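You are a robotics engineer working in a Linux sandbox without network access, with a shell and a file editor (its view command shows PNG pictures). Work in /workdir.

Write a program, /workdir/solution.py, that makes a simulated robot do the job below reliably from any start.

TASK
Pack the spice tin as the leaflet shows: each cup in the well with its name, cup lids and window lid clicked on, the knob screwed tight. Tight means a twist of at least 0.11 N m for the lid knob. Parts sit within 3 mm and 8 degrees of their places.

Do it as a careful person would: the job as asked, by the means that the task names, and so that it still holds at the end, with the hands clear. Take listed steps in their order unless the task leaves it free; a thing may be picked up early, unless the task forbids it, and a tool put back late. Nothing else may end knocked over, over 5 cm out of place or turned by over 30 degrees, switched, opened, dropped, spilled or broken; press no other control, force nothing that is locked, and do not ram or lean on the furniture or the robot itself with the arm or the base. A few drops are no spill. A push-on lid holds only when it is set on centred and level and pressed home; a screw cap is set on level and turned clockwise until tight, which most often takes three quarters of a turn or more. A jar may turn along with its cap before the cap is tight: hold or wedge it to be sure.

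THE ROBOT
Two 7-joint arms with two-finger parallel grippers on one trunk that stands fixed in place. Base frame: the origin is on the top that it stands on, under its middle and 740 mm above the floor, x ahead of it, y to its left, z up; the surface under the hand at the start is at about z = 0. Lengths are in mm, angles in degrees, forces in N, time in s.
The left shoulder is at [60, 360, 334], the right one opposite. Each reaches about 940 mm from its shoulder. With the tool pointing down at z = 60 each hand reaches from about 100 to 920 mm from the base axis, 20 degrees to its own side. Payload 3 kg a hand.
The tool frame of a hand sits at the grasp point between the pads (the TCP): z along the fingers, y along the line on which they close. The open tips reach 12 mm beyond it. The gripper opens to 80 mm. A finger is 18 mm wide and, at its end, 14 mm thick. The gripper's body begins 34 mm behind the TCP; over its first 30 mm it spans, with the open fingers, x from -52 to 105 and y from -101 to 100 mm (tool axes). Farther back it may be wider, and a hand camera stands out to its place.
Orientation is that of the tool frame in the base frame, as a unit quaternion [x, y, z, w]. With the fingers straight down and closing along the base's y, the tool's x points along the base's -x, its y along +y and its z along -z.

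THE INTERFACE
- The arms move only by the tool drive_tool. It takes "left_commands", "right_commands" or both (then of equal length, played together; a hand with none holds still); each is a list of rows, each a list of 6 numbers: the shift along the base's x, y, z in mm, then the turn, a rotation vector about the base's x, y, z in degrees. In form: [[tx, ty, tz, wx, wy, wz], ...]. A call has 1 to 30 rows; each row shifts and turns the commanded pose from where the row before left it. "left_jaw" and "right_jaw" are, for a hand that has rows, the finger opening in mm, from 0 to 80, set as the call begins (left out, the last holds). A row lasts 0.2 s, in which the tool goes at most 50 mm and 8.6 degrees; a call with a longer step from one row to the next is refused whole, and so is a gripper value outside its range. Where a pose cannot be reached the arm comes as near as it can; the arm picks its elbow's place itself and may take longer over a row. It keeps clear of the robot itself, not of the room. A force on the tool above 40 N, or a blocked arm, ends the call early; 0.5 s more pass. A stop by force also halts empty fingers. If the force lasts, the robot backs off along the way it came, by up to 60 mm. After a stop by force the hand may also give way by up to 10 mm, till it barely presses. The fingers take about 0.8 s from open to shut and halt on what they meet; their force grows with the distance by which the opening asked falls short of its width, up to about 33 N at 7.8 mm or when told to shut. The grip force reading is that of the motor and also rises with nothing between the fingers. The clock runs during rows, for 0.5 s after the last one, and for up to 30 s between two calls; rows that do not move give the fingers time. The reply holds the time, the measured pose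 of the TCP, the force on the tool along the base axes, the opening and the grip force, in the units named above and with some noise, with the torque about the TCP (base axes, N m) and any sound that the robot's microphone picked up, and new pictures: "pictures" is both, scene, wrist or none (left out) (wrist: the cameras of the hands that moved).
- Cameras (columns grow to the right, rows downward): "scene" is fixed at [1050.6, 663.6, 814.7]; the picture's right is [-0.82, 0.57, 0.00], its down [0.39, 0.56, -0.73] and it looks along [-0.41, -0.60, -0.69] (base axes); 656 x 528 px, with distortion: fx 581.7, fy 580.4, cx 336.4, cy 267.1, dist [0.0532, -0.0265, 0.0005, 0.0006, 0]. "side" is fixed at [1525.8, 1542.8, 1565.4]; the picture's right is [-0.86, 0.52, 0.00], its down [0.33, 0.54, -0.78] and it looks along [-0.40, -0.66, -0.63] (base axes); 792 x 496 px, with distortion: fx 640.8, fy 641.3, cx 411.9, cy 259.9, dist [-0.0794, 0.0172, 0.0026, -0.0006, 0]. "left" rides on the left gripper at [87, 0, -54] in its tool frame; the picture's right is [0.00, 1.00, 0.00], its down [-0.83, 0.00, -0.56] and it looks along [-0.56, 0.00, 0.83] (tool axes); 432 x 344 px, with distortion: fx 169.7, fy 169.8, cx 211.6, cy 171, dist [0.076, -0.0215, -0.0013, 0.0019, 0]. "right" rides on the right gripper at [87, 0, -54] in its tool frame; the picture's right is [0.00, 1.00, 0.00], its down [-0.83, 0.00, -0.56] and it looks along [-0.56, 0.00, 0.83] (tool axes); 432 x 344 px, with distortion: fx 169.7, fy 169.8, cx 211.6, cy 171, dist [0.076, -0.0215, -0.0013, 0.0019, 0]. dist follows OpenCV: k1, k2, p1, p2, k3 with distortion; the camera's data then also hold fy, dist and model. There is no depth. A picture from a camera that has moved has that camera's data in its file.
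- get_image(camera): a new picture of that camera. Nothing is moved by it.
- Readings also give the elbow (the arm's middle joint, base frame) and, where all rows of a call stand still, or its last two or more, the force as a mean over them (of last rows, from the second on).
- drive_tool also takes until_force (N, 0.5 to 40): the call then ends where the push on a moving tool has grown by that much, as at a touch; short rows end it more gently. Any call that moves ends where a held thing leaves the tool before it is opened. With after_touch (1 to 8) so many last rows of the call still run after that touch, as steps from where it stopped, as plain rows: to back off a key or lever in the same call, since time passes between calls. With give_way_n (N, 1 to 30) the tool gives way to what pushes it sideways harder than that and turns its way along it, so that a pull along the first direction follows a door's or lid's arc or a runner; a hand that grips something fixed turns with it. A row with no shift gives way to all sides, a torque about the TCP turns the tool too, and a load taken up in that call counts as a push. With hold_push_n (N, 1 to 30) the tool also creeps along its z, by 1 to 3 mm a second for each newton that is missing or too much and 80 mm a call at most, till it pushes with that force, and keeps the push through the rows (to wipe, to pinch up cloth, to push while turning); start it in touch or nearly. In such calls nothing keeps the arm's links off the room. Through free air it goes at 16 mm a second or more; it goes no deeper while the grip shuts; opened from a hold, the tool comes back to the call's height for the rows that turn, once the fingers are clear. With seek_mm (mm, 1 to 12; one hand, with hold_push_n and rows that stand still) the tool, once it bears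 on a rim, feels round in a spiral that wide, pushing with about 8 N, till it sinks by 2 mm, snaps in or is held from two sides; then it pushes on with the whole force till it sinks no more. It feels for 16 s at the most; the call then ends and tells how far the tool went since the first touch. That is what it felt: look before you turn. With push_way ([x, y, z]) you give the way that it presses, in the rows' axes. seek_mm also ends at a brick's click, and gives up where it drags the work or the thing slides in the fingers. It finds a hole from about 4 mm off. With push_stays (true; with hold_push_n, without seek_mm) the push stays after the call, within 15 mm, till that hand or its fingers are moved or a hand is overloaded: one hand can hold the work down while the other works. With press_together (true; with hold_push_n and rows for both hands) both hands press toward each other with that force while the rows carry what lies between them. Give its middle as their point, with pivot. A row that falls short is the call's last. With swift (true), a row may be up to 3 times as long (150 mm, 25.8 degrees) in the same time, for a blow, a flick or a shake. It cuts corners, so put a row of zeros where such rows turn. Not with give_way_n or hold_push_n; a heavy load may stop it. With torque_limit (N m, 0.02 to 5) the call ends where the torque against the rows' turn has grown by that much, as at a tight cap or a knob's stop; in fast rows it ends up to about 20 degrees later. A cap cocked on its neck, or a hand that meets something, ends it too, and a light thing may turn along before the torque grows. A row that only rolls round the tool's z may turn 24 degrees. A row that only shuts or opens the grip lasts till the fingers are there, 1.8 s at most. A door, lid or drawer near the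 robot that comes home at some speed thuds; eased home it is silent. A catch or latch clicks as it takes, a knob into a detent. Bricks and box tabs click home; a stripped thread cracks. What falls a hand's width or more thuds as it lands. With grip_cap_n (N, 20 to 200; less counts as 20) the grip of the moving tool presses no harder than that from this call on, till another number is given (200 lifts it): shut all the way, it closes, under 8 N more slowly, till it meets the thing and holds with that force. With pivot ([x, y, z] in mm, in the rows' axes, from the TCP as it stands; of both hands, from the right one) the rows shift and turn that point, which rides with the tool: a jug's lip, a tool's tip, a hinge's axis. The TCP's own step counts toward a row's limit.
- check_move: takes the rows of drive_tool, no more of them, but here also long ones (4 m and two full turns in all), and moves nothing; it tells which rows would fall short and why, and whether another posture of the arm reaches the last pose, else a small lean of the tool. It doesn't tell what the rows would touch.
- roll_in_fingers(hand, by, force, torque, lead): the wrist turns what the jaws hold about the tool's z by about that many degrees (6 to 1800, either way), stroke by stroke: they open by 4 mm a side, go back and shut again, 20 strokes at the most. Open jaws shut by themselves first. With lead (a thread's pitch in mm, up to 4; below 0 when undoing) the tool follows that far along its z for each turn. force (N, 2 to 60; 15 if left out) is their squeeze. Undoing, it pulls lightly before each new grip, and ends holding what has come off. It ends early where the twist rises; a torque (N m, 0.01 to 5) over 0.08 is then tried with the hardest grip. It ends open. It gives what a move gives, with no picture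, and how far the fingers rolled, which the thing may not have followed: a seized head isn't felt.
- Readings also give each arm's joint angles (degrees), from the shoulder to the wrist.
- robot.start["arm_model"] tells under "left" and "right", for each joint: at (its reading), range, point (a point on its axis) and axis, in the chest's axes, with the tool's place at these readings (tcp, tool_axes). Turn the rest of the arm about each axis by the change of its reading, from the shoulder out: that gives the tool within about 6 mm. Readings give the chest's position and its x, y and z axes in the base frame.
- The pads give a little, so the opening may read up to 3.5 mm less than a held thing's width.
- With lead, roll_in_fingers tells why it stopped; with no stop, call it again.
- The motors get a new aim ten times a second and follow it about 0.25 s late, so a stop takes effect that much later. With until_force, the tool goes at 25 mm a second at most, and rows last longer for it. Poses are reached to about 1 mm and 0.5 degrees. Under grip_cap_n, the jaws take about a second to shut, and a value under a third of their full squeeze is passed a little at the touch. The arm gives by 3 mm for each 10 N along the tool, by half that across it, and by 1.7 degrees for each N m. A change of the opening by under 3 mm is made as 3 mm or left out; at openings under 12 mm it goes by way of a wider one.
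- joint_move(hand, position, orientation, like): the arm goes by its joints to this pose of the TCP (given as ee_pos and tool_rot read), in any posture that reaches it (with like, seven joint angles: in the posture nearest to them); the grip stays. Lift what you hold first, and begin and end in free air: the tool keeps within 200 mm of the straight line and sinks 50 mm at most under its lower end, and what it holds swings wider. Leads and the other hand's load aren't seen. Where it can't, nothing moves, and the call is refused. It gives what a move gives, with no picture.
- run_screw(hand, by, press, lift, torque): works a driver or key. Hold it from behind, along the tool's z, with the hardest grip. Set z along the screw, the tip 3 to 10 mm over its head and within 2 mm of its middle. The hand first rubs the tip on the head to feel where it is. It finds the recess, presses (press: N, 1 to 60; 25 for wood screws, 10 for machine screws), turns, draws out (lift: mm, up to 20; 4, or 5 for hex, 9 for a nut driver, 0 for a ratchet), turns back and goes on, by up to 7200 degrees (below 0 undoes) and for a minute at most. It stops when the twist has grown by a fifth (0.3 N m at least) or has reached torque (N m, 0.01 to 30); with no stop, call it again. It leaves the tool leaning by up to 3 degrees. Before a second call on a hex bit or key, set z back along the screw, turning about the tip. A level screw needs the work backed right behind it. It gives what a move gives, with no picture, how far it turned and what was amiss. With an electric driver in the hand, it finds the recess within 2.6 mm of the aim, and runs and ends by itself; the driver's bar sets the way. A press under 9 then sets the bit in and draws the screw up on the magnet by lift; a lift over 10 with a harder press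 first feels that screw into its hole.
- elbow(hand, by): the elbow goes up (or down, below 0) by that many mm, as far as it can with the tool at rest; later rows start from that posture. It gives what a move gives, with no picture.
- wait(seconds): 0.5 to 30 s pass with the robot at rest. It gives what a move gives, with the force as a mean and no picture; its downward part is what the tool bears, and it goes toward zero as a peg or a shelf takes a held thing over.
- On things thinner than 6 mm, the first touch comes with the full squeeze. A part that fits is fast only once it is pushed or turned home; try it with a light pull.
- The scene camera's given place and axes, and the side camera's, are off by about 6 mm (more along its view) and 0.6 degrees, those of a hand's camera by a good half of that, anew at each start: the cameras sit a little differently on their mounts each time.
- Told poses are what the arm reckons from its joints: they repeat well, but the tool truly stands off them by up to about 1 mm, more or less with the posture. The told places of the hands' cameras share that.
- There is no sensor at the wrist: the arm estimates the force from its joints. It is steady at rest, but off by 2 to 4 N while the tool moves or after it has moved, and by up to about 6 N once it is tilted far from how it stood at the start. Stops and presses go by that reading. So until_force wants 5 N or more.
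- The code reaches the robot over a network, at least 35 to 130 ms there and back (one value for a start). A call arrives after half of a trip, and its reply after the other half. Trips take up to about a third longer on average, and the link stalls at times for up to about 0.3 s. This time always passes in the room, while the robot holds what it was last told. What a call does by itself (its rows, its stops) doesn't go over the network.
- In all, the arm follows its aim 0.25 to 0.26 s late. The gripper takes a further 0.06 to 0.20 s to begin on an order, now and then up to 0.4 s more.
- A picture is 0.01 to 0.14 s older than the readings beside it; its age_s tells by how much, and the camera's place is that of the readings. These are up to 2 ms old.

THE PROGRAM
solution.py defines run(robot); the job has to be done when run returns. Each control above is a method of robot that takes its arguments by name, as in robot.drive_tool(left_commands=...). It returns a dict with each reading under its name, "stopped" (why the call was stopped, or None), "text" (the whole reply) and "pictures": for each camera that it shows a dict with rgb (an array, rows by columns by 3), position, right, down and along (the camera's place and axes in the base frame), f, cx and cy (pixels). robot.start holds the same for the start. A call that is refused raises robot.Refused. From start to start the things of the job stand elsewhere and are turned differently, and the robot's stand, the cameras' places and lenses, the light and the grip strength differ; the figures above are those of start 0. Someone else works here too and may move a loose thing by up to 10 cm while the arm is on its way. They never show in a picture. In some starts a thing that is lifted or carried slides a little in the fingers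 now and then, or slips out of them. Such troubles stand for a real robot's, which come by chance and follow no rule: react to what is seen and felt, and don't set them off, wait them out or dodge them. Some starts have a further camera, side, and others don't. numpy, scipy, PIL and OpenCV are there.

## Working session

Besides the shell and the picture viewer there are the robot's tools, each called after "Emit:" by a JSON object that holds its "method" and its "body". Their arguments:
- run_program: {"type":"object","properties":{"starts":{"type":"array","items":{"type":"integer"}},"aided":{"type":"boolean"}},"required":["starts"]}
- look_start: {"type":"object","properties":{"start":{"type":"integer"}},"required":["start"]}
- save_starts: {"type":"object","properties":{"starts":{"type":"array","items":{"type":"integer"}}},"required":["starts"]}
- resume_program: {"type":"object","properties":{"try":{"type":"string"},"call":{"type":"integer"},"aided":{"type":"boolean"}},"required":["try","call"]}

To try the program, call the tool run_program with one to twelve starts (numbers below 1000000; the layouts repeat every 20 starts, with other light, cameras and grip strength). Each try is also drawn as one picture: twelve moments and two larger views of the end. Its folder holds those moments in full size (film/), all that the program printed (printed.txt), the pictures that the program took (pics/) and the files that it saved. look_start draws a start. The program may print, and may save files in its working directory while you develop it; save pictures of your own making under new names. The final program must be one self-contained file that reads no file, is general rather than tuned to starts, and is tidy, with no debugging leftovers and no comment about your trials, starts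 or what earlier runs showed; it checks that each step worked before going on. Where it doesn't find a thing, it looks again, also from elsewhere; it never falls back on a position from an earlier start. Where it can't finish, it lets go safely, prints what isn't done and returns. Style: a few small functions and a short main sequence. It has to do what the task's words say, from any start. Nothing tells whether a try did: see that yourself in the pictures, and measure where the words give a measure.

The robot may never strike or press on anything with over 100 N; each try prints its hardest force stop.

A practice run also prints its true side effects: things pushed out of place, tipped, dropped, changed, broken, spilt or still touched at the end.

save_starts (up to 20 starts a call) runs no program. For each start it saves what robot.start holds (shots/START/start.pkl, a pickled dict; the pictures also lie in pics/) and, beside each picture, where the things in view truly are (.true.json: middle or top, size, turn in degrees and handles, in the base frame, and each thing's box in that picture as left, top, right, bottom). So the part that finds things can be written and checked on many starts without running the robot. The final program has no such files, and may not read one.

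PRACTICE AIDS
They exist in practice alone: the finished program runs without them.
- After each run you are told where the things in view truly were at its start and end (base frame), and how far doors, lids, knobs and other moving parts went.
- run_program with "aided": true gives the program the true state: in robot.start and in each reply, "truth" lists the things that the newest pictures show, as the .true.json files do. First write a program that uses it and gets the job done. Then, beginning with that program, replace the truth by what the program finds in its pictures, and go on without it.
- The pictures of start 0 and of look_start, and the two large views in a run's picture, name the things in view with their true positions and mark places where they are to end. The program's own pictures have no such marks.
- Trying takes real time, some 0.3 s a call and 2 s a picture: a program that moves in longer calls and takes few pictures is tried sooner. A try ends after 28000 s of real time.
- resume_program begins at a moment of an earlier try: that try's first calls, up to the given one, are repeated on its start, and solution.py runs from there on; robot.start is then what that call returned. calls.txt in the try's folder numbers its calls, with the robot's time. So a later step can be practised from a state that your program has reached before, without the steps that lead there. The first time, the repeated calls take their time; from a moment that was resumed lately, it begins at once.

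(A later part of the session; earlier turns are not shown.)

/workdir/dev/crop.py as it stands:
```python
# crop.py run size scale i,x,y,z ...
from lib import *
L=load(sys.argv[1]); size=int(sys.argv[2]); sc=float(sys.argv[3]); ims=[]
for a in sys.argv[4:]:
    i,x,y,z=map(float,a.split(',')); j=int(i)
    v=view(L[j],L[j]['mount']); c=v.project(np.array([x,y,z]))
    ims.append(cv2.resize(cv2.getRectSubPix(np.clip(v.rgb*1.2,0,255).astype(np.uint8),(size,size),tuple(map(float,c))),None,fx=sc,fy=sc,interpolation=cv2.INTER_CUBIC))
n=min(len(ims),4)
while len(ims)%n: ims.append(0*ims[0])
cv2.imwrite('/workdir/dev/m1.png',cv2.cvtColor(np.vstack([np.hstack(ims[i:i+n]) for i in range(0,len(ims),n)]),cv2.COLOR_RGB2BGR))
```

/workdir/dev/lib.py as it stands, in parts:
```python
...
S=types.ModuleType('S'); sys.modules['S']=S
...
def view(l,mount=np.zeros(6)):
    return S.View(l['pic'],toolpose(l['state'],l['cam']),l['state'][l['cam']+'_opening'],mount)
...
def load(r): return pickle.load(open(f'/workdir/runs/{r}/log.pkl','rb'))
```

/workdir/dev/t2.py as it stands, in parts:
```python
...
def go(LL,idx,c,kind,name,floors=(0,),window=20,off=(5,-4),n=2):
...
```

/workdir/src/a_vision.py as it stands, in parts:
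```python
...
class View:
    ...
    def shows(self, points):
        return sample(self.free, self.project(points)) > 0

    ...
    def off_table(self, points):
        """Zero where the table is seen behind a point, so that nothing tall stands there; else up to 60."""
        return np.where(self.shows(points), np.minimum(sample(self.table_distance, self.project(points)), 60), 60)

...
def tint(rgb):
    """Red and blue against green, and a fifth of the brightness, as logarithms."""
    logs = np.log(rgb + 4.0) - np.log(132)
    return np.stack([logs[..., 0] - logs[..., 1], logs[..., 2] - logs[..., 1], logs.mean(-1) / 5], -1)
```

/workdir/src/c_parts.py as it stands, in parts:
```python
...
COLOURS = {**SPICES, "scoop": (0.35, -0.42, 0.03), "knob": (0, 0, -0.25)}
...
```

```bash
cd /workdir && cat dev/lib.py dev/t2.py dev/t3.py dev/t5.py dev/wrap.py; cat dev/ed.py; grep -n "def dark_patches" -A14 dev/src_ctx5_b/c_parts.py; ls runs | tail -30
```

```text
import pickle,sys,glob,time,types
sys.path.insert(0,'/workdir/dev')
import numpy as np, cv2
from mont import mont
np.set_printoptions(suppress=True,linewidth=170,precision=2)
S=types.ModuleType('S'); sys.modules['S']=S
exec(compile(''.join(open(f).read() for f in sorted(glob.glob('/workdir/src/*.py'))),'main','exec'),S.__dict__)
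def toolpose(st,h):
    T=np.eye(4); T[:3,:3]=S.Rotation.from_quat(st[h+'_tool_rot']).as_matrix(); T[:3,3]=st[h+'_ee_pos']; return T
def view(l,mount=np.zeros(6)):
    return S.View(l['pic'],toolpose(l['state'],l['cam']),l['state'][l['cam']+'_opening'],mount)
def draw(v,items,scale=3,crop=None,mask=False):
    im=v.rgb.copy()
    if mask: im[v.free==0]*=0.6
    im=cv2.resize(np.clip(im*1.2,0,255).astype(np.uint8),None,fx=scale,fy=scale,interpolation=cv2.INTER_CUBIC)
    U=[]
    for o,T in items:
        o,P,N=S.in_sight(v,o,T)
        for u in (v.project(P)+0.5)*scale-0.5: cv2.circle(im,(int(round(u[0])),int(round(u[1]))),0 if scale<3 else 1,(0,255,0),-1); U.append(u)
    if crop:
        c=((np.max(U,0)+np.min(U,0))/2).astype(int); im=cv2.getRectSubPix(im,(crop,crop),tuple(map(float,c)))
    return im
S.trace=lambda *a:None
def load(r): return pickle.load(open(f'/workdir/runs/{r}/log.pkl','rb'))
from lib import *
def go(LL,idx,c,kind,name,floors=(0,),window=20,off=(5,-4),n=2):
    V=[view(LL[i],LL[i]['mount']) for i in idx]; t=time.time()
    S.tipped_pose(V,S.Thing(kind,name,None),np.array([c[0]+off[0],c[1]+off[1]],float),floors,window)
    print(name,idx,c,round(time.time()-t,1),end=': '); shown=[]
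    for w,q in sorted(S._LAST_FITS,key=lambda r:-r[1]):
        if any(w[:3,2]@o[:3,2]>0.93 and (kind.round or w[:3,0]@o[:3,0]>0.9) for o in shown): continue
        shown.append(w); print(' ',S.carry(w,np.array([0,0,kind.height/2])).round(),w[:3,2].round(1),round(S.yaw_of(w)),round(q,2),end=' |')
        if len(shown)>=n: break
    print()
if __name__=='__main__':
    L=load('041_start46'); M=load('040_start46'); N=load('040_start50'); K=load('042_start46')
    for idx in ((13,14,15,16),(17,18,19)): go(L,idx,(634,-468,26),S.CUP,'mustard')
    for idx in ((22,23,24,25),(26,27,28),(22,24,25)): go(K,idx,(675,-487,26),S.CUP,'mustard')
    for idx in ((41,42,43,44),(45,46,47)): go(K,idx,(674,-355,26),S.CUP,'turmeric')
    go(K,(51,52,53,54),(425,-519,18),S.CUP,'rock salt')
    for idx in ((47,48,49),(43,44,45,46)): go(M,idx,(701,-183,31),S.CUP,'salt')
    go(L,(36,37,38,39),(503,-85,30),S.CUP,'cumin',range(4,48,4),80,(40,30),3)
    go(L,(36,37,38,39),(503,-85,30),S.CUP,'mint',range(4,48,4),80,(0,0),3)
    go(N,(104,105),(708,-211,9),S.SCOOP,'scoop',n=3)
    for idx in ((32,33,34,35),(36,37,38)): go(K,idx,(630,345,7),S.SCOOP,'scoop',n=3)
    for LL,idx,kind,name in ((L,(12,),S.CUP,'mustard'),(K,(21,),S.CUP,'mustard'),(K,(40,),S.CUP,'turmeric'),(M,(43,44,45,46),S.CUP,'salt'),(N,(104,),S.SCOOP,'scoop')):
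        for i in idx: print(name,i,np.round(S.patches(view(LL[i],LL[i]['mount']),S.Thing(kind,name,None),kind.height/2)).tolist())
    for LL,idx,c in ((L,(13,14,15),(634,-468)),(K,(41,42,43),(674,-355)),(L,(36,37,38),(503,-85)),(L,(37,38,39),(503,-85))):
        w,q=S.search([view(LL[i],LL[i]['mount']) for i in idx],S.CUP,S.pose(c),[S.pose(p) for p in ([688,-381],[732,-282],[682,-596],[698,-175])]); print('search',idx,w[:3,3],S.tilt_of(w),q)
from t2 import *
import re
for r in ('031','032','033','036','037','038','039'):
    L=load(r+'_start44')
    for line in open(f'runs/{r}_start44/trace.txt'):
        m=re.match(r'\[\d+ p(\d+) \d+s\] KNOB \[(.*?)\] \(array\(\[(.*?)\]\), array\(\[(.*?)\]\)\) ([\d.]+)',line)
        if not m: continue
        p=int(m[1]); spot=np.array(m[2].split(),float); 
        print('   old',np.array(m[3].split(','),float)+12*np.array(m[4].split(','),float),m[4],m[5], 'patch', [q.round().tolist() for q in S.patches(view(L[p-3],L[p-3]['mount']),S.Thing(S.KNOB,'knob',None),spot[2]+12) if np.linalg.norm(q-spot[:2])<25])
        go(L,(p-2,p-1,p),spot,S.KNOB,'knob',(spot[2],),20,(0,0))
from lib import *
import os
def hollowness(v, w):
    bowl, handle = (S.carry(w, S.block(xs, (-2.5, 0, 2.5), (12.3,))) for xs in ((-28, -24, -20, -16), (0, 8, 16, 24)))
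    b, h = (np.median(S.tint(v.colours(p)), 0) for p in (bowl, handle))
    return 5 * (h[2] - b[2]), (h - b)[:2], v.shows(np.vstack([bowl,handle])).mean()
rows=[]
for r in sorted(glob.glob('runs/040_*'))+sorted(glob.glob('runs/025_*')):
    if not os.path.exists(r+'/log.pkl'): continue
    L=load(r[5:]); out=[]
    for i,l in enumerate(L):
        if i<16 and l['cam']=='right' or i<6 or l['held']: continue
        for t in l['truth'] or []:
            if t['name']=='spice scoop' and (i%2==0 or i>90):
                v=view(l,l['mount']); g=S.pose([*t['centre'][:2],t['foot_top_z'][0] if t['tilt']<10 else 0],t['yaw'])
                if v.slant(g[:3,3])>1.15 or not v.shows(S.drum(g,40,10)).all(): continue
                w,q=S.locate(v,S.SCOOP,g)
                if q<0.45: continue
                h=hollowness(v,w); out.append((round(float(h[0]),2),i,t['tilt'],int(g[2,3]),round(float(v.slant(g[:3,3])),2),round(float(q),2)))
    out.sort(); print(r,len(out),out[:6],'median',np.median([o[0] for o in out]) if out else None)
    if r.endswith('50'): print([o for o in out if o[2]>10])


# ======== development wrapper
import pickle as _pk, time as _tm, traceback as _tb
np.set_printoptions(suppress=True, linewidth=200, precision=1, legacy='1.25')
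_LOG, _STATE = [], dict(n=0, t=0.0, pic=0, last={}, bench=None)
_OUT = open('trace.txt', 'w')
def trace(*a):
    head = f"[{_STATE['n']} p{_STATE['pic'] - 1} {_STATE['t']:.0f}s]"
    print(head, *a, file=_OUT, flush=True)
    if a[0].strip().isupper(): print(head, *a)
def report(thing):
    tr = _LOG[-1]['truth'] or []
    same = [t for t in tr if (t['name'] == thing.name + ' cup' if thing.kind is CUP else t['name'].endswith(thing.kind.name) or (thing.kind is KNOB and 'knob' in t['name']))]
    same.sort(key=lambda t: np.hypot(*(t['centre'][:2] - thing.pose[:2, 3])))
    trace('FELL', [(t['name'], t['centre'], t['tilt'], t['foot_top_z']) for t in same[:1]], 'tin', _STATE['bench'].tin[:2, 3])
class _Proxy:
    def __init__(s, r): s.r = r; s.start = r.start; s.Refused = r.Refused; _STATE['last'].update(r.start)
    def __getattr__(s, name):
        def call(**kw):
            rep = getattr(s.r, name)(**kw); _STATE['n'] += 1
            _STATE['last'].update({k: v for k, v in rep.items() if k != 'pictures'}); _STATE['t'] = _STATE['last']['time']
            if name == 'get_image':
                cam = kw['camera']; b = _STATE['bench']; arm = b and getattr(b, cam, None)
                _LOG.append(dict(cam=cam, n=_STATE['n'], pic=rep['pictures'][cam], truth=rep.get('truth'), state={k: v for k, v in _STATE['last'].items() if k not in ('pictures', 'arm_model', 'truth', 'text')},
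                                 mount=arm and arm.mount.copy(), held=arm and arm.held and arm.held.kind.name, grip=arm and arm.grip, tin=b and b.tin, packed=b and {k: v.pose for k, v in b.packed.items()}, tag=''))
                _STATE['pic'] += 1
            elif rep.get('stopped') and not any(k in rep['stopped'] for k in ('as much as was asked', 'left the tool', 'rose to the torque')): trace('STOP', rep['stopped'][:150], rep.get('stops so far'))
            if rep.get('heard') and rep['heard'] not in ('snap', 'thud'): trace('HEARD', rep['heard'])
            return rep
        return call
_run, _init = run, Bench.__init__
def _init2(self, robot): _init(self, robot); _STATE['bench'] = self
Bench.__init__ = _init2
def run(robot):
    try: _run(_Proxy(robot))
    except Exception: _tb.print_exc(); raise
    finally: _pk.dump(_LOG, open('log.pkl', 'wb')); trace('END', len(_STATE['bench'].packed), _STATE['last'].get('stops so far') or '')
A,B,C,D,E,F=['/workdir/src/'+n for n in 'a_vision.py b_tin.py c_parts.py d_arm.py e_bench.py f_steps.py'.split()]
def sub(path, old, new, count=1):
    s=open(path).read()
    assert s.count(old)>=1, (path, old)
    if count==1: assert s.count(old)==1, (path, old, s.count(old))
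    open(path,'w').write(s.replace(old,new))
def between(path, start, end, new):
    s=open(path).read(); a=s.index(start); b=s.index(end,a+1) if end else len(s)
    open(path,'w').write(s[:a]+new+s[b:])
175:def dark_patches(view, z):
176-    """The dark patches of a knob's size that the picture shows at a height, each as its level points."""
177-    grid = view.ground(z, 1.0)
178-    grey = view.colours(grid).mean(-1)
179-    dark = (grey < 0.6 * cv2.medianBlur(grey.astype(np.uint8), 81)) & view.shows(grid)
180-    count, blobs, stats, _ = cv2.connectedComponentsWithStats(dark.astype(np.uint8))
181-    return [grid[blobs == blob][:, :2] for blob in range(1, count)
182-            if stats[blob, cv2.CC_STAT_AREA] > 400 and stats[blob, 2:4].max() < 46]
183-
184-
185-def lowest_point(knob):
186-    return carry(knob, np.vstack(KNOB_PIECES))[:, 2].min()
187-
188-
189-def fallen_knob(views, spot):
025_start40
025_start41
025_start42
025_start43
025_start44
025_start45
026_start45
027_start43
028_start45
029_start45
030_start44
031_start44
032_start44
033_start44
034_start44
035_start44
036_start44
037_start44
038_start44
039_start44
040_start46
040_start47
040_start48
040_start49
040_start50
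040_start51
040_start52
040_start53
041_start46
042_start46
```

```bash
cd /workdir && cat dev/tipdata.py dev/knobtest.py dev/mkresume.py; head -c 1500 dev/state46.py; cat dev/inject.py
```

```text
def _truth(thing, where):
    tr = _LOG[-1]['truth'] or []
    same = [t for t in tr if (t['name'] == thing.name + ' cup' if thing.kind is CUP else t['name'].endswith(thing.kind.name))]
    same.sort(key=lambda t: np.hypot(*(t['centre'][:2] - where[:2])))
    return same[0] if same else None

def _record(bench, arm, thing, tag):
    arm.rise(150)
    view = next(look_down(bench, arm, thing.pose))
    t = _truth(thing, thing.pose[:3, 3])
    trace('TIPPED', tag, thing.name, t)
    if t:
        _LOG[-1]['tag'] = (tag, thing.name, t, 'down')
        for z, wrists in ((110, (-90, 0, 90, 180)), (111, (135, 45, -45))):
            for wrist in wrists:
                tool = arm.upright([*t['centre'][:2], z], wrist) @ pose([35, 0])
                if arm.reaches(tool) and bench.intrusion(tool) < 70:
                    bench.look_from(arm, tool); _LOG[-1]['tag'] = (tag, thing.name, _truth(thing, np.array(t['centre'])), z)
    return t


def _tip(bench, name, fake, skip=0):
    thing = sorted([t for t in bench.things if t.name == name], key=lambda t: -t.pose[0, 3])[skip]
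    arm = bench.use(bench.left if thing.pose[1, 3] > 0 else bench.right)
    thing = [o for o in bench.notice(bench.look_from(arm, arm.upright([*thing.pose[:2, 3], 125], 0), jaw=80)) if o.name == name and apart(o.pose, thing.pose) < 15][0]
    bench.things.remove(thing)
    mid = {CUP: 18, CUP_LID: 4.5, SCOOP: 6.5}[thing.kind]
    if thing.kind.round: thing.pose = pose(thing.pose[:3, 3], fake[1])
    true = thing.pose
    thing.pose = true @ pose([0, 0, mid]) @ nudged(np.eye(4), [0, 0, 0, fake[0], 0, 0]) @ pose([0, 0, -mid])
    arm = _take(bench, thing, true)
    arm.pull_free(); put_aside(bench, arm)
    return arm, bench.things.pop()

def _take(bench, thing, true):
    global lowest_point
    real = lowest_point
    lowest_point = lambda kind, where: 0
    try: grip, lean = righting_grip(bench, thing)
    finally: lowest_point = real
    arm = bench.use(grip.arm)
    trace('  tip', arm.name, grip.tool[:3, 3], 'yaw', round(hand_yaw(grip.tool)), 'lean', round(tilt_of(grip.tool)), lean)
    bench.travel(arm, grip.tool, jaw=grip.opening)
    arm.go(nudged(grip.tool, [0, 0, thing.kind.radius + 20]), step=14, within=0.7)
    assert arm.feel_to(grip.tool[2, 3], step=3.5) < 2 and arm.shut_on(thing, grip.width)
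    height = -lowest_point(thing.kind, hand_pose([0, 0, 0], 0, lean) @ np.linalg.inv(arm.tool) @ true)
    arm.grip = np.linalg.inv(hand_pose([0, 0, max(height, 16)], 0, lean))
    return arm


def _flip(bench, skip, last):
    thing = sorted([t for t in bench.things if t.name == 'cup lid'], key=lambda t: -t.pose[1, 3])[skip]
    arm = bench.use(bench.left)
    thing = [o for o in bench.notice(bench.look_from(arm, arm.upright([*thing.pose[:2, 3], 125], 0), jaw=80)) if o.name == 'cup lid' and apart(o.pose, thing.pose) < 15][0]
    bench.things.remove(thing)
    tool = hand_pose([*thing.pose[:2, 3], 16], -170, -30); tool = nudged(tool, [*(6.5 * along(-170 + 180)), 0])
    bench.travel(arm, tool, jaw=72); arm.go(nudged(tool, [0, 0, 40]), step=14, within=0.7); arm.feel_to(16, step=3.5)
    assert arm.shut_on(thing, 52); arm.grip = np.linalg.inv(arm.tool) @ thing.pose
    arm.rise(140); tool = hand_pose([*(thing.pose[:2, 3] - [10, 0]), 80], -170, last); arm.go(raised(tool, 140), tool, step=10)
    arm.held = None; thing.pose = pose(arm.tool[:2, 3]); arm.drive([STILL] * 4, jaw=75)
    return arm, thing

def _run(robot):
    bench = restore(robot); steps = {s.key: s for s in leaflet()}
    for arm in bench.arms[::-1]: bench.survey(arm)
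    for name, fake, skip in [('flip', 92, 2), ('flip', 92, 2), ('mustard', (90, 90), 0), ('scoop', (90, 0), 0), ('scoop', (-90, 0), 0), ('turmeric', (90, 90), 0), ('salt', (90, 90), 0), ('rock salt', (90, -90), 0), ('cumin', (90, 90), 0)]:
        try:
            arm, thing = _flip(bench, skip, fake) if name == 'flip' else _tip(bench, name, fake, skip)
            t = _record(bench, arm, thing, name)
            if t: bench.things.append(Thing(thing.kind, 'x', pose(t['centre'][:2])))
        except Exception as e:
            trace('ERR', name, repr(e))
            for a in bench.arms:
                if a.held: a.let_go(80)

_MODES = [(500, -560, 50, 40, 100), (740, -100, -30, 30, 0), (400, -350, 0, 70, 0), (400, -350, 40, 40, 0), (None, np.array([0, 0]), 0, 140, 30)]
def _run(robot):
    bench = restore(robot); step = leaflet()[-1]
    for arm in bench.arms[::-1]: bench.survey(arm)
    for x, y, lean, z, wrist in _MODES:
        try:
            arm = fetch(bench, step)
            if x is None: x, y = bench.tin[:2, 3] + y
            tool = hand_pose([x, y, z], hand_yaw(arm.upright([x, y, 0], wrist)), lean)
            bench.travel(arm, tool); arm.go(tool, step=10)
            thing, arm.held = arm.held, None
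            thing.pose = arm.tool @ arm.grip
            arm.drive([STILL] * 3, jaw=50)
            trace('INJECT', x, y, lean, z)
        except Astray as e: arm, thing = e.arm, e.thing
        for _ in range(3):
            try:
                recover(bench, step, arm, thing); trace('RECOVERED'); break
            except Astray as e: arm, thing = e.arm, e.thing
            except Trouble as t: trace('TROUBLE', t); return
    trace("KNOBSTATE", "knob" in bench.packed); pack(bench, step); clear_away(bench)
# usage: mkresume.py run picindex > snippet   (state of the bench at that picture)
from lib import *
L=load(sys.argv[1]); i=int(sys.argv[2])
mounts={l['cam']:l['mount'].tolist() for l in L[:i+1]}
print('_SAVED =',repr(dict(mounts=mounts,tin=L[i]['tin'].tolist(),middle=float(L[1]['tin'][1,3]),packed={k:v.tolist() for k,v in L[i]['packed'].items()})))
print('''
def restore(robot):
    bench = Bench(robot)
    bench.tin, bench.middle = np.array(_SAVED['tin']), _SAVED['middle']
    for arm in bench.arms: arm.mount = np.array(_SAVED['mounts'][arm.name])
    for step in leaflet():
        if step.key in _SAVED['packed']: bench.packed[step.key] = Thing(step.kind, step.key, np.array(_SAVED['packed'][step.key]))
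    return bench
''')
_SAVED = {'mounts': {'left': [-3.9534374752194608, -4.010040054513346, -2.8149542108148844, -0.47035835118462244, -0.03686838267229926, 0.021636072953949426], 'right': [-2.0380668521478693, 1.116764333294575, 3.0790228061649314, -0.4585475689691405, 0.05588668608185951, 0.0396532256955714]}, 'tin': [[0.07702611633899359, -0.9970290755046874, 0.0, 505.1838387689757], [0.9970290755046874, 0.07702611633899359, 0.0, -83.3515739771347], [0.0, 0.0, 1.0, 0.0], [0.0, 0.0, 0.0, 1.0]], 'middle': -81.50492845159528, 'packed': {}}

def restore(robot):
    bench = Bench(robot)
    bench.tin, bench.middle = np.array(_SAVED['tin']), _SAVED['middle']
    for arm in bench.arms: arm.mount = np.array(_SAVED['mounts'][arm.name])
    for step in leaflet():
        if step.key in _SAVED['packed']: bench.packed[step.key] = Thing(step.kind, step.key, np.array(_SAVED['packed'][step.key]))
    return bench


# ======== injected drops (development only)
_DROPS = {'chilli': (7, 0, 22), 'salt': (0, 3, 40), 'turmeric lid': (0, 0, None), 'chilli lid': (15, 10, None), 'cumin lid': (-25, 10, None), 'mustard lid': (20, -20, 40),
          'inner lid': (9, 4, None), 'first scoop': (0, 0, None), 'second scoop': (5, 14, None), 'window lid': (7, 0, None), 'knob': (20, 0, 10)}
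_set_in = set_in
def set_in(arm, step, tool):
    if step.key in _DROPS:
        dx, dy, dz = _DROPS.pop(step.key)
        arm.go(nudged(raised(tool, arm.tool[2, 3] if dz is None else tool[2, 3] + dz), [dx, dy, 0]))
        trace('INJECT', step.key, arm.tool[:3, 3])
        arm.drive([STILL] * 3, jaw=arm.opening + 12) if False else None
        thing, arm.held = arm.held, None
        thing.pose = arm.tool @ arm.grip
        arm.drive([STILL] * 3, jaw=arm.opening + 8)
        raise Astray(arm, thing)
    return _set_in(arm, step, tool)
```

```bash
cd /workdir && cp -r src dev/src_ctx6_end && cat > dev/t6.py <<'EOF'
from t2 import *
L=load('041_start46')
old=S.likeness
def mk(sig,mode):
    def likeness(view, grid, thing):
        colours, shown = S.tint(view.colours(grid)), view.shows(grid)
        table = view.off_table(grid) == 0
        usual = np.median(colours[table if table.sum() > shown.sum() / 2 else shown], 0)
        way = S.COLOURS[thing.name] - usual
        share = (colours - usual) @ way / max(way @ way, 0.03)
        if mode=='fixed': return np.exp(-(((colours-S.COLOURS[thing.name])*[1,1,2])**2).sum(-1)/sig**2).astype(np.float32)
        stray = colours - usual - np.clip(share,0,1.3)[...,None]*way
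        return (np.clip(share / 0.7, 0, 1)*np.exp(-(stray**2).sum(-1)/sig**2)).astype(np.float32)
    return likeness
for sig,mode in ((0.35,'fixed'),(0.25,'perp'),(0.4,'perp')):
    S.likeness=mk(sig,mode); print(sig,mode)
    go(L,(36,37,38,39),(503,-85,30),S.CUP,'cumin',range(4,48,4),80,(40,30),3)
    go(L,(51,52,53,54),(503,-85,30),S.CUP,'cumin',range(4,48,4),80,(2,2),3)
    go(L,(36,37,38,39),(503,-85,30),S.CUP,'mint',range(4,48,4),80,(0,0),2)
EOF
time python3 dev/t6.py
```

```text
0.35 fixed
cumin (36, 37, 38, 39) (503, -85, 30) 4.4:   [493. -93.  30.] [0.7 0.7 0. ] 132 0.29 |  [492. -94.  30.] [-0.7 -0.7  0. ] -48 0.23 |  [506. -83.  34.] [0.7 0.5 0.4] 126 0.21 |
cumin (51, 52, 53, 54) (503, -85, 30) 4.4:   [501. -83.  30.] [0.7 0.7 0. ] 132 0.48 |  [500. -84.  30.] [-0.7 -0.7  0. ] -48 0.43 |  [499. -84.  34.] [0.6 0.7 0.4] 138 0.18 |
mint (36, 37, 38, 39) (503, -85, 30) 4.4:   [437. -48.  30.] [ 1.  -0.2  0. ] 78 0.12 |  [455. -60.  42.] [-0.5 -0.9  0. ] -30 0.12 |
0.25 perp
cumin (36, 37, 38, 39) (503, -85, 30) 4.5:   [493. -93.  30.] [0.7 0.7 0. ] 132 0.28 |  [506. -83.  34.] [0.7 0.5 0.4] 126 0.23 |  [492. -94.  30.] [-0.7 -0.7  0. ] -48 0.21 |
cumin (51, 52, 53, 54) (503, -85, 30) 4.5:   [501. -83.  30.] [0.7 0.7 0. ] 132 0.49 |  [500. -85.  30.] [-0.7 -0.7  0. ] -48 0.47 |  [499. -84.  34.] [0.6 0.7 0.4] 138 0.19 |
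mint (36, 37, 38, 39) (503, -85, 30) 4.6:   [558.  -6.  50.] [0.6 0.8 0. ] 144 0.13 |  [454. -60.  42.] [-0.5 -0.9  0. ] -30 0.13 |
0.4 perp
cumin (36, 37, 38, 39) (503, -85, 30) 4.5:   [493. -93.  30.] [0.7 0.7 0. ] 132 0.25 |  [506. -83.  34.] [0.7 0.5 0.4] 126 0.22 |  [492. -94.  30.] [-0.7 -0.7  0. ] -48 0.18 |
cumin (51, 52, 53, 54) (503, -85, 30) 4.5:   [500. -85.  30.] [-0.7 -0.7  0. ] -48 0.45 |  [501. -83.  30.] [0.7 0.7 0. ] 132 0.45 |  [510. -74.  38.] [0.5 0.7 0.4] 144 0.19 |
mint (36, 37, 38, 39) (503, -85, 30) 4.3:   [505. -91.  30.] [-0.7 -0.7  0. ] -48 0.13 |  [558.  -6.  50.] [0.6 0.8 0. ] 144 0.12 |
real	0m41.209s
user	0m40.324s
sys	0m0.393s
```

```bash
cd /workdir && cat > dev/t6.py <<'EOF'
from t2 import *
L=load('041_start46')
for i in (36,39,51,54): print(i,[(t['centre'],t['tilt']) for t in L[i]['truth'] if 'cumin' in t['name']], L[i]['state'][L[i]['cam']+'_ee_pos'], L[i]['tin'][:2,3])
EOF
python3 dev/t6.py; python3 dev/crop.py 041_start46 200 2 36,503,-85,30 37,503,-85,30 38,503,-85,30 39,503,-85,30 51,503,-85,30 52,503,-85,30 53,503,-85,30 54,503,-85,30
```

```text
36 [([503.0, -85.0, 30.0], 90)] [503.3, -84.3, 134.9] [505.18 -83.35]
39 [([503.0, -85.0, 30.0], 90)] [503.5, -84.6, 135.6] [505.18 -83.35]
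51 [([502.0, -83.0, 30.0], 90)] [450.1, -46.6, 135.0] [505.18 -83.35]
54 [([502.0, -83.0, 30.0], 90)] [450.5, -46.5, 134.6] [505.18 -83.35]
```

View /workdir/dev/m1.png

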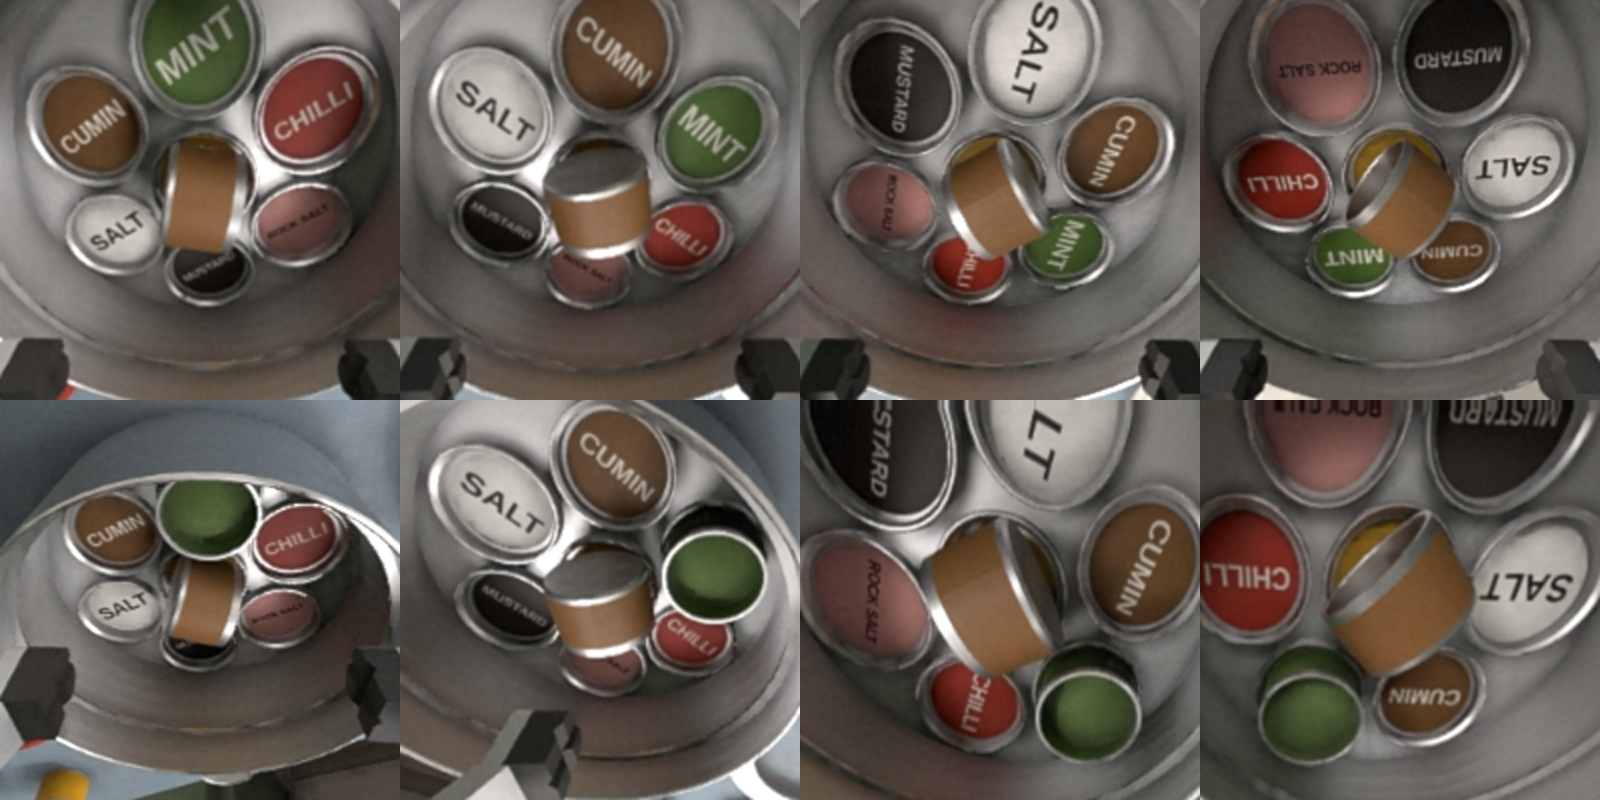

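```bash
cd /workdir && ls runs/041_start46 runs/040_start46 | head -40; for r in 040_start46 041_start46 042_start46; do echo == $r; tail -12 runs/$r/printed.txt | cut -c1-400; done; grep -il "spil" -r runs/*/*.txt | head
```

```text
runs/040_start46:
calls.txt
film
film.png
log.pkl
pics
printed.txt
solution.py
trace.txt

runs/041_start46:
calls.txt
film
film.png
log.pkl
pics
printed.txt
solution.py
trace.txt
== 040_start46
[169 p44 277s] FELL [('salt cup', [701.0, -183.0, 31.0], 65, [-8.0, 69.0])] tin [505.4 -83.4]
[171 p45 282s] FELL [('salt cup', [701.0, -183.0, 31.0], 65, [-8.0, 69.0])] tin [505.4 -83.4]
[174 p46 290s] FELL [('salt cup', [701.0, -183.0, 31.0], 65, [-8.0, 69.0])] tin [505.4 -83.4]
[181 p49 300s] FELL [('salt cup', [701.0, -183.0, 31.0], 65, [-8.0, 69.0])] tin [505.4 -83.4]
[181 p49 300s] FOUND [ 713.5 -193.4    7.9] tilt 27 0.46
[183 p50 324s] FELL [('salt cup', [701.0, -183.0, 31.0], 65, [-8.0, 69.0])] tin [505.4 -83.4]
[185 p51 329s] FELL [('salt cup', [701.0, -183.0, 31.0], 65, [-8.0, 69.0])] tin [505.4 -83.4]
[187 p52 333s] FELL [('salt cup', [701.0, -183.0, 31.0], 65, [-8.0, 69.0])] tin [505.4 -83.4]
[190 p53 342s] FELL [('salt cup', [701.0, -183.0, 31.0], 65, [-8.0, 69.0])] tin [505.4 -83.4]
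Stopped: the cup that went astray is not to be found.
Not done: salt, mustard, rock salt, turmeric lid, chilli lid, mint lid, cumin lid, salt lid, mustard lid, rock salt lid, inner lid, first scoop, second scoop, window lid, knob
[191 p53 346s] END 4 
== 041_start46
    arm, thing = _tip(bench, name, fake, skip)
                 ~~~~^^^^^^^^^^^^^^^^^^^^^^^^^
  File "solution.py", line 1653, in _tip
    arm.pull_free(); put_aside(bench, arm)
                     ~~~~~~~~~^^^^^^^^^^^^
  File "solution.py", line 1177, in put_aside
    raise Trouble(f"there is no free place for the {thing.kind.name}")
<run_path>.Trouble: there is no free place for the cup lid
[107 p25 322s] TIPPED cup lid cup lid {'name': 'cup lid', 'centre': [717.0, 262.0, 10.0], 'size': [52.0, 52.0, 20.0], 'yaw': 137.0, 'tilt': 0, 'foot_top_z': [0.0, 20.0]}
[140 p35 380s] TIPPED cumin cumin {'name': 'cumin cup', 'centre': [503.0, -85.0, 30.0], 'size': [52.0, 52.0, 36.0], 'yaw': 132.0, 'tilt': 90, 'foot_top_z': [-6.0, 66.0]}
[178 p50 453s] TIPPED mint mint {'name': 'mint cup', 'centre': [450.0, -47.0, 22.0], 'size': [52.0, 52.0, 36.0], 'yaw': -34.0, 'tilt': 0, 'foot_top_z': [4.0, 40.0]}
[192 p57 480s] END 0 
== 042_start46
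[33 p11 162s] TIPPED flip cup lid {'name': 'cup lid', 'centre': [688.0, 246.0, 10.0], 'size': [52.0, 52.0, 20.0], 'yaw': 114.0, 'tilt': 180, 'foot_top_z': [0.0, 20.0]}
[58 p19 214s] STOP stopped in row 23 (left hand): the force on the tool passed its limit at 40 N (the readings are from after the stop); the commanded pose is now the me 1, the hardest at 40 N
[58 p19 214s] ERR flip OutOfReach('the left arm was stopped on its way')
[77 p21 258s] TIPPED mustard mustard {'name': 'mustard cup', 'centre': [675.0, -487.0, 26.0], 'size': [52.0, 52.0, 36.0], 'yaw': 90.0, 'tilt': 90, 'foot_top_z': [-3.0, 55.0]}
[101 p29 305s] ERR scoop Trouble('there is no free place for the scoop')
[121 p31 350s] TIPPED scoop scoop {'name': 'spice scoop', 'centre': [630.0, 345.0, 7.0], 'size': [76.0, 18.0, 13.0], 'yaw': 71.0, 'tilt': 0, 'foot_top_z': [0.0, 13.0]}
[151 p40 413s] TIPPED turmeric turmeric {'name': 'turmeric cup', 'centre': [674.0, -355.0, 26.0], 'size': [52.0, 52.0, 36.0], 'yaw': 91.0, 'tilt': 90, 'foot_top_z': [-5.0, 56.0]}
[167 p48 442s] ERR salt Trouble('no hand can get at the fallen cup')
[184 p50 470s] TIPPED rock salt rock salt {'name': 'rock salt cup', 'centre': [425.0, -519.0, 18.0], 'size': [52.0, 52.0, 36.0], 'yaw': -58.0, 'tilt': 0, 'foot_top_z': [0.0, 36.0]}
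[200 p58 503s] ERR cumin Trouble('no hand can get at the fallen cup')
[200 p58 503s] END 0 1, the hardest at 40 N
```

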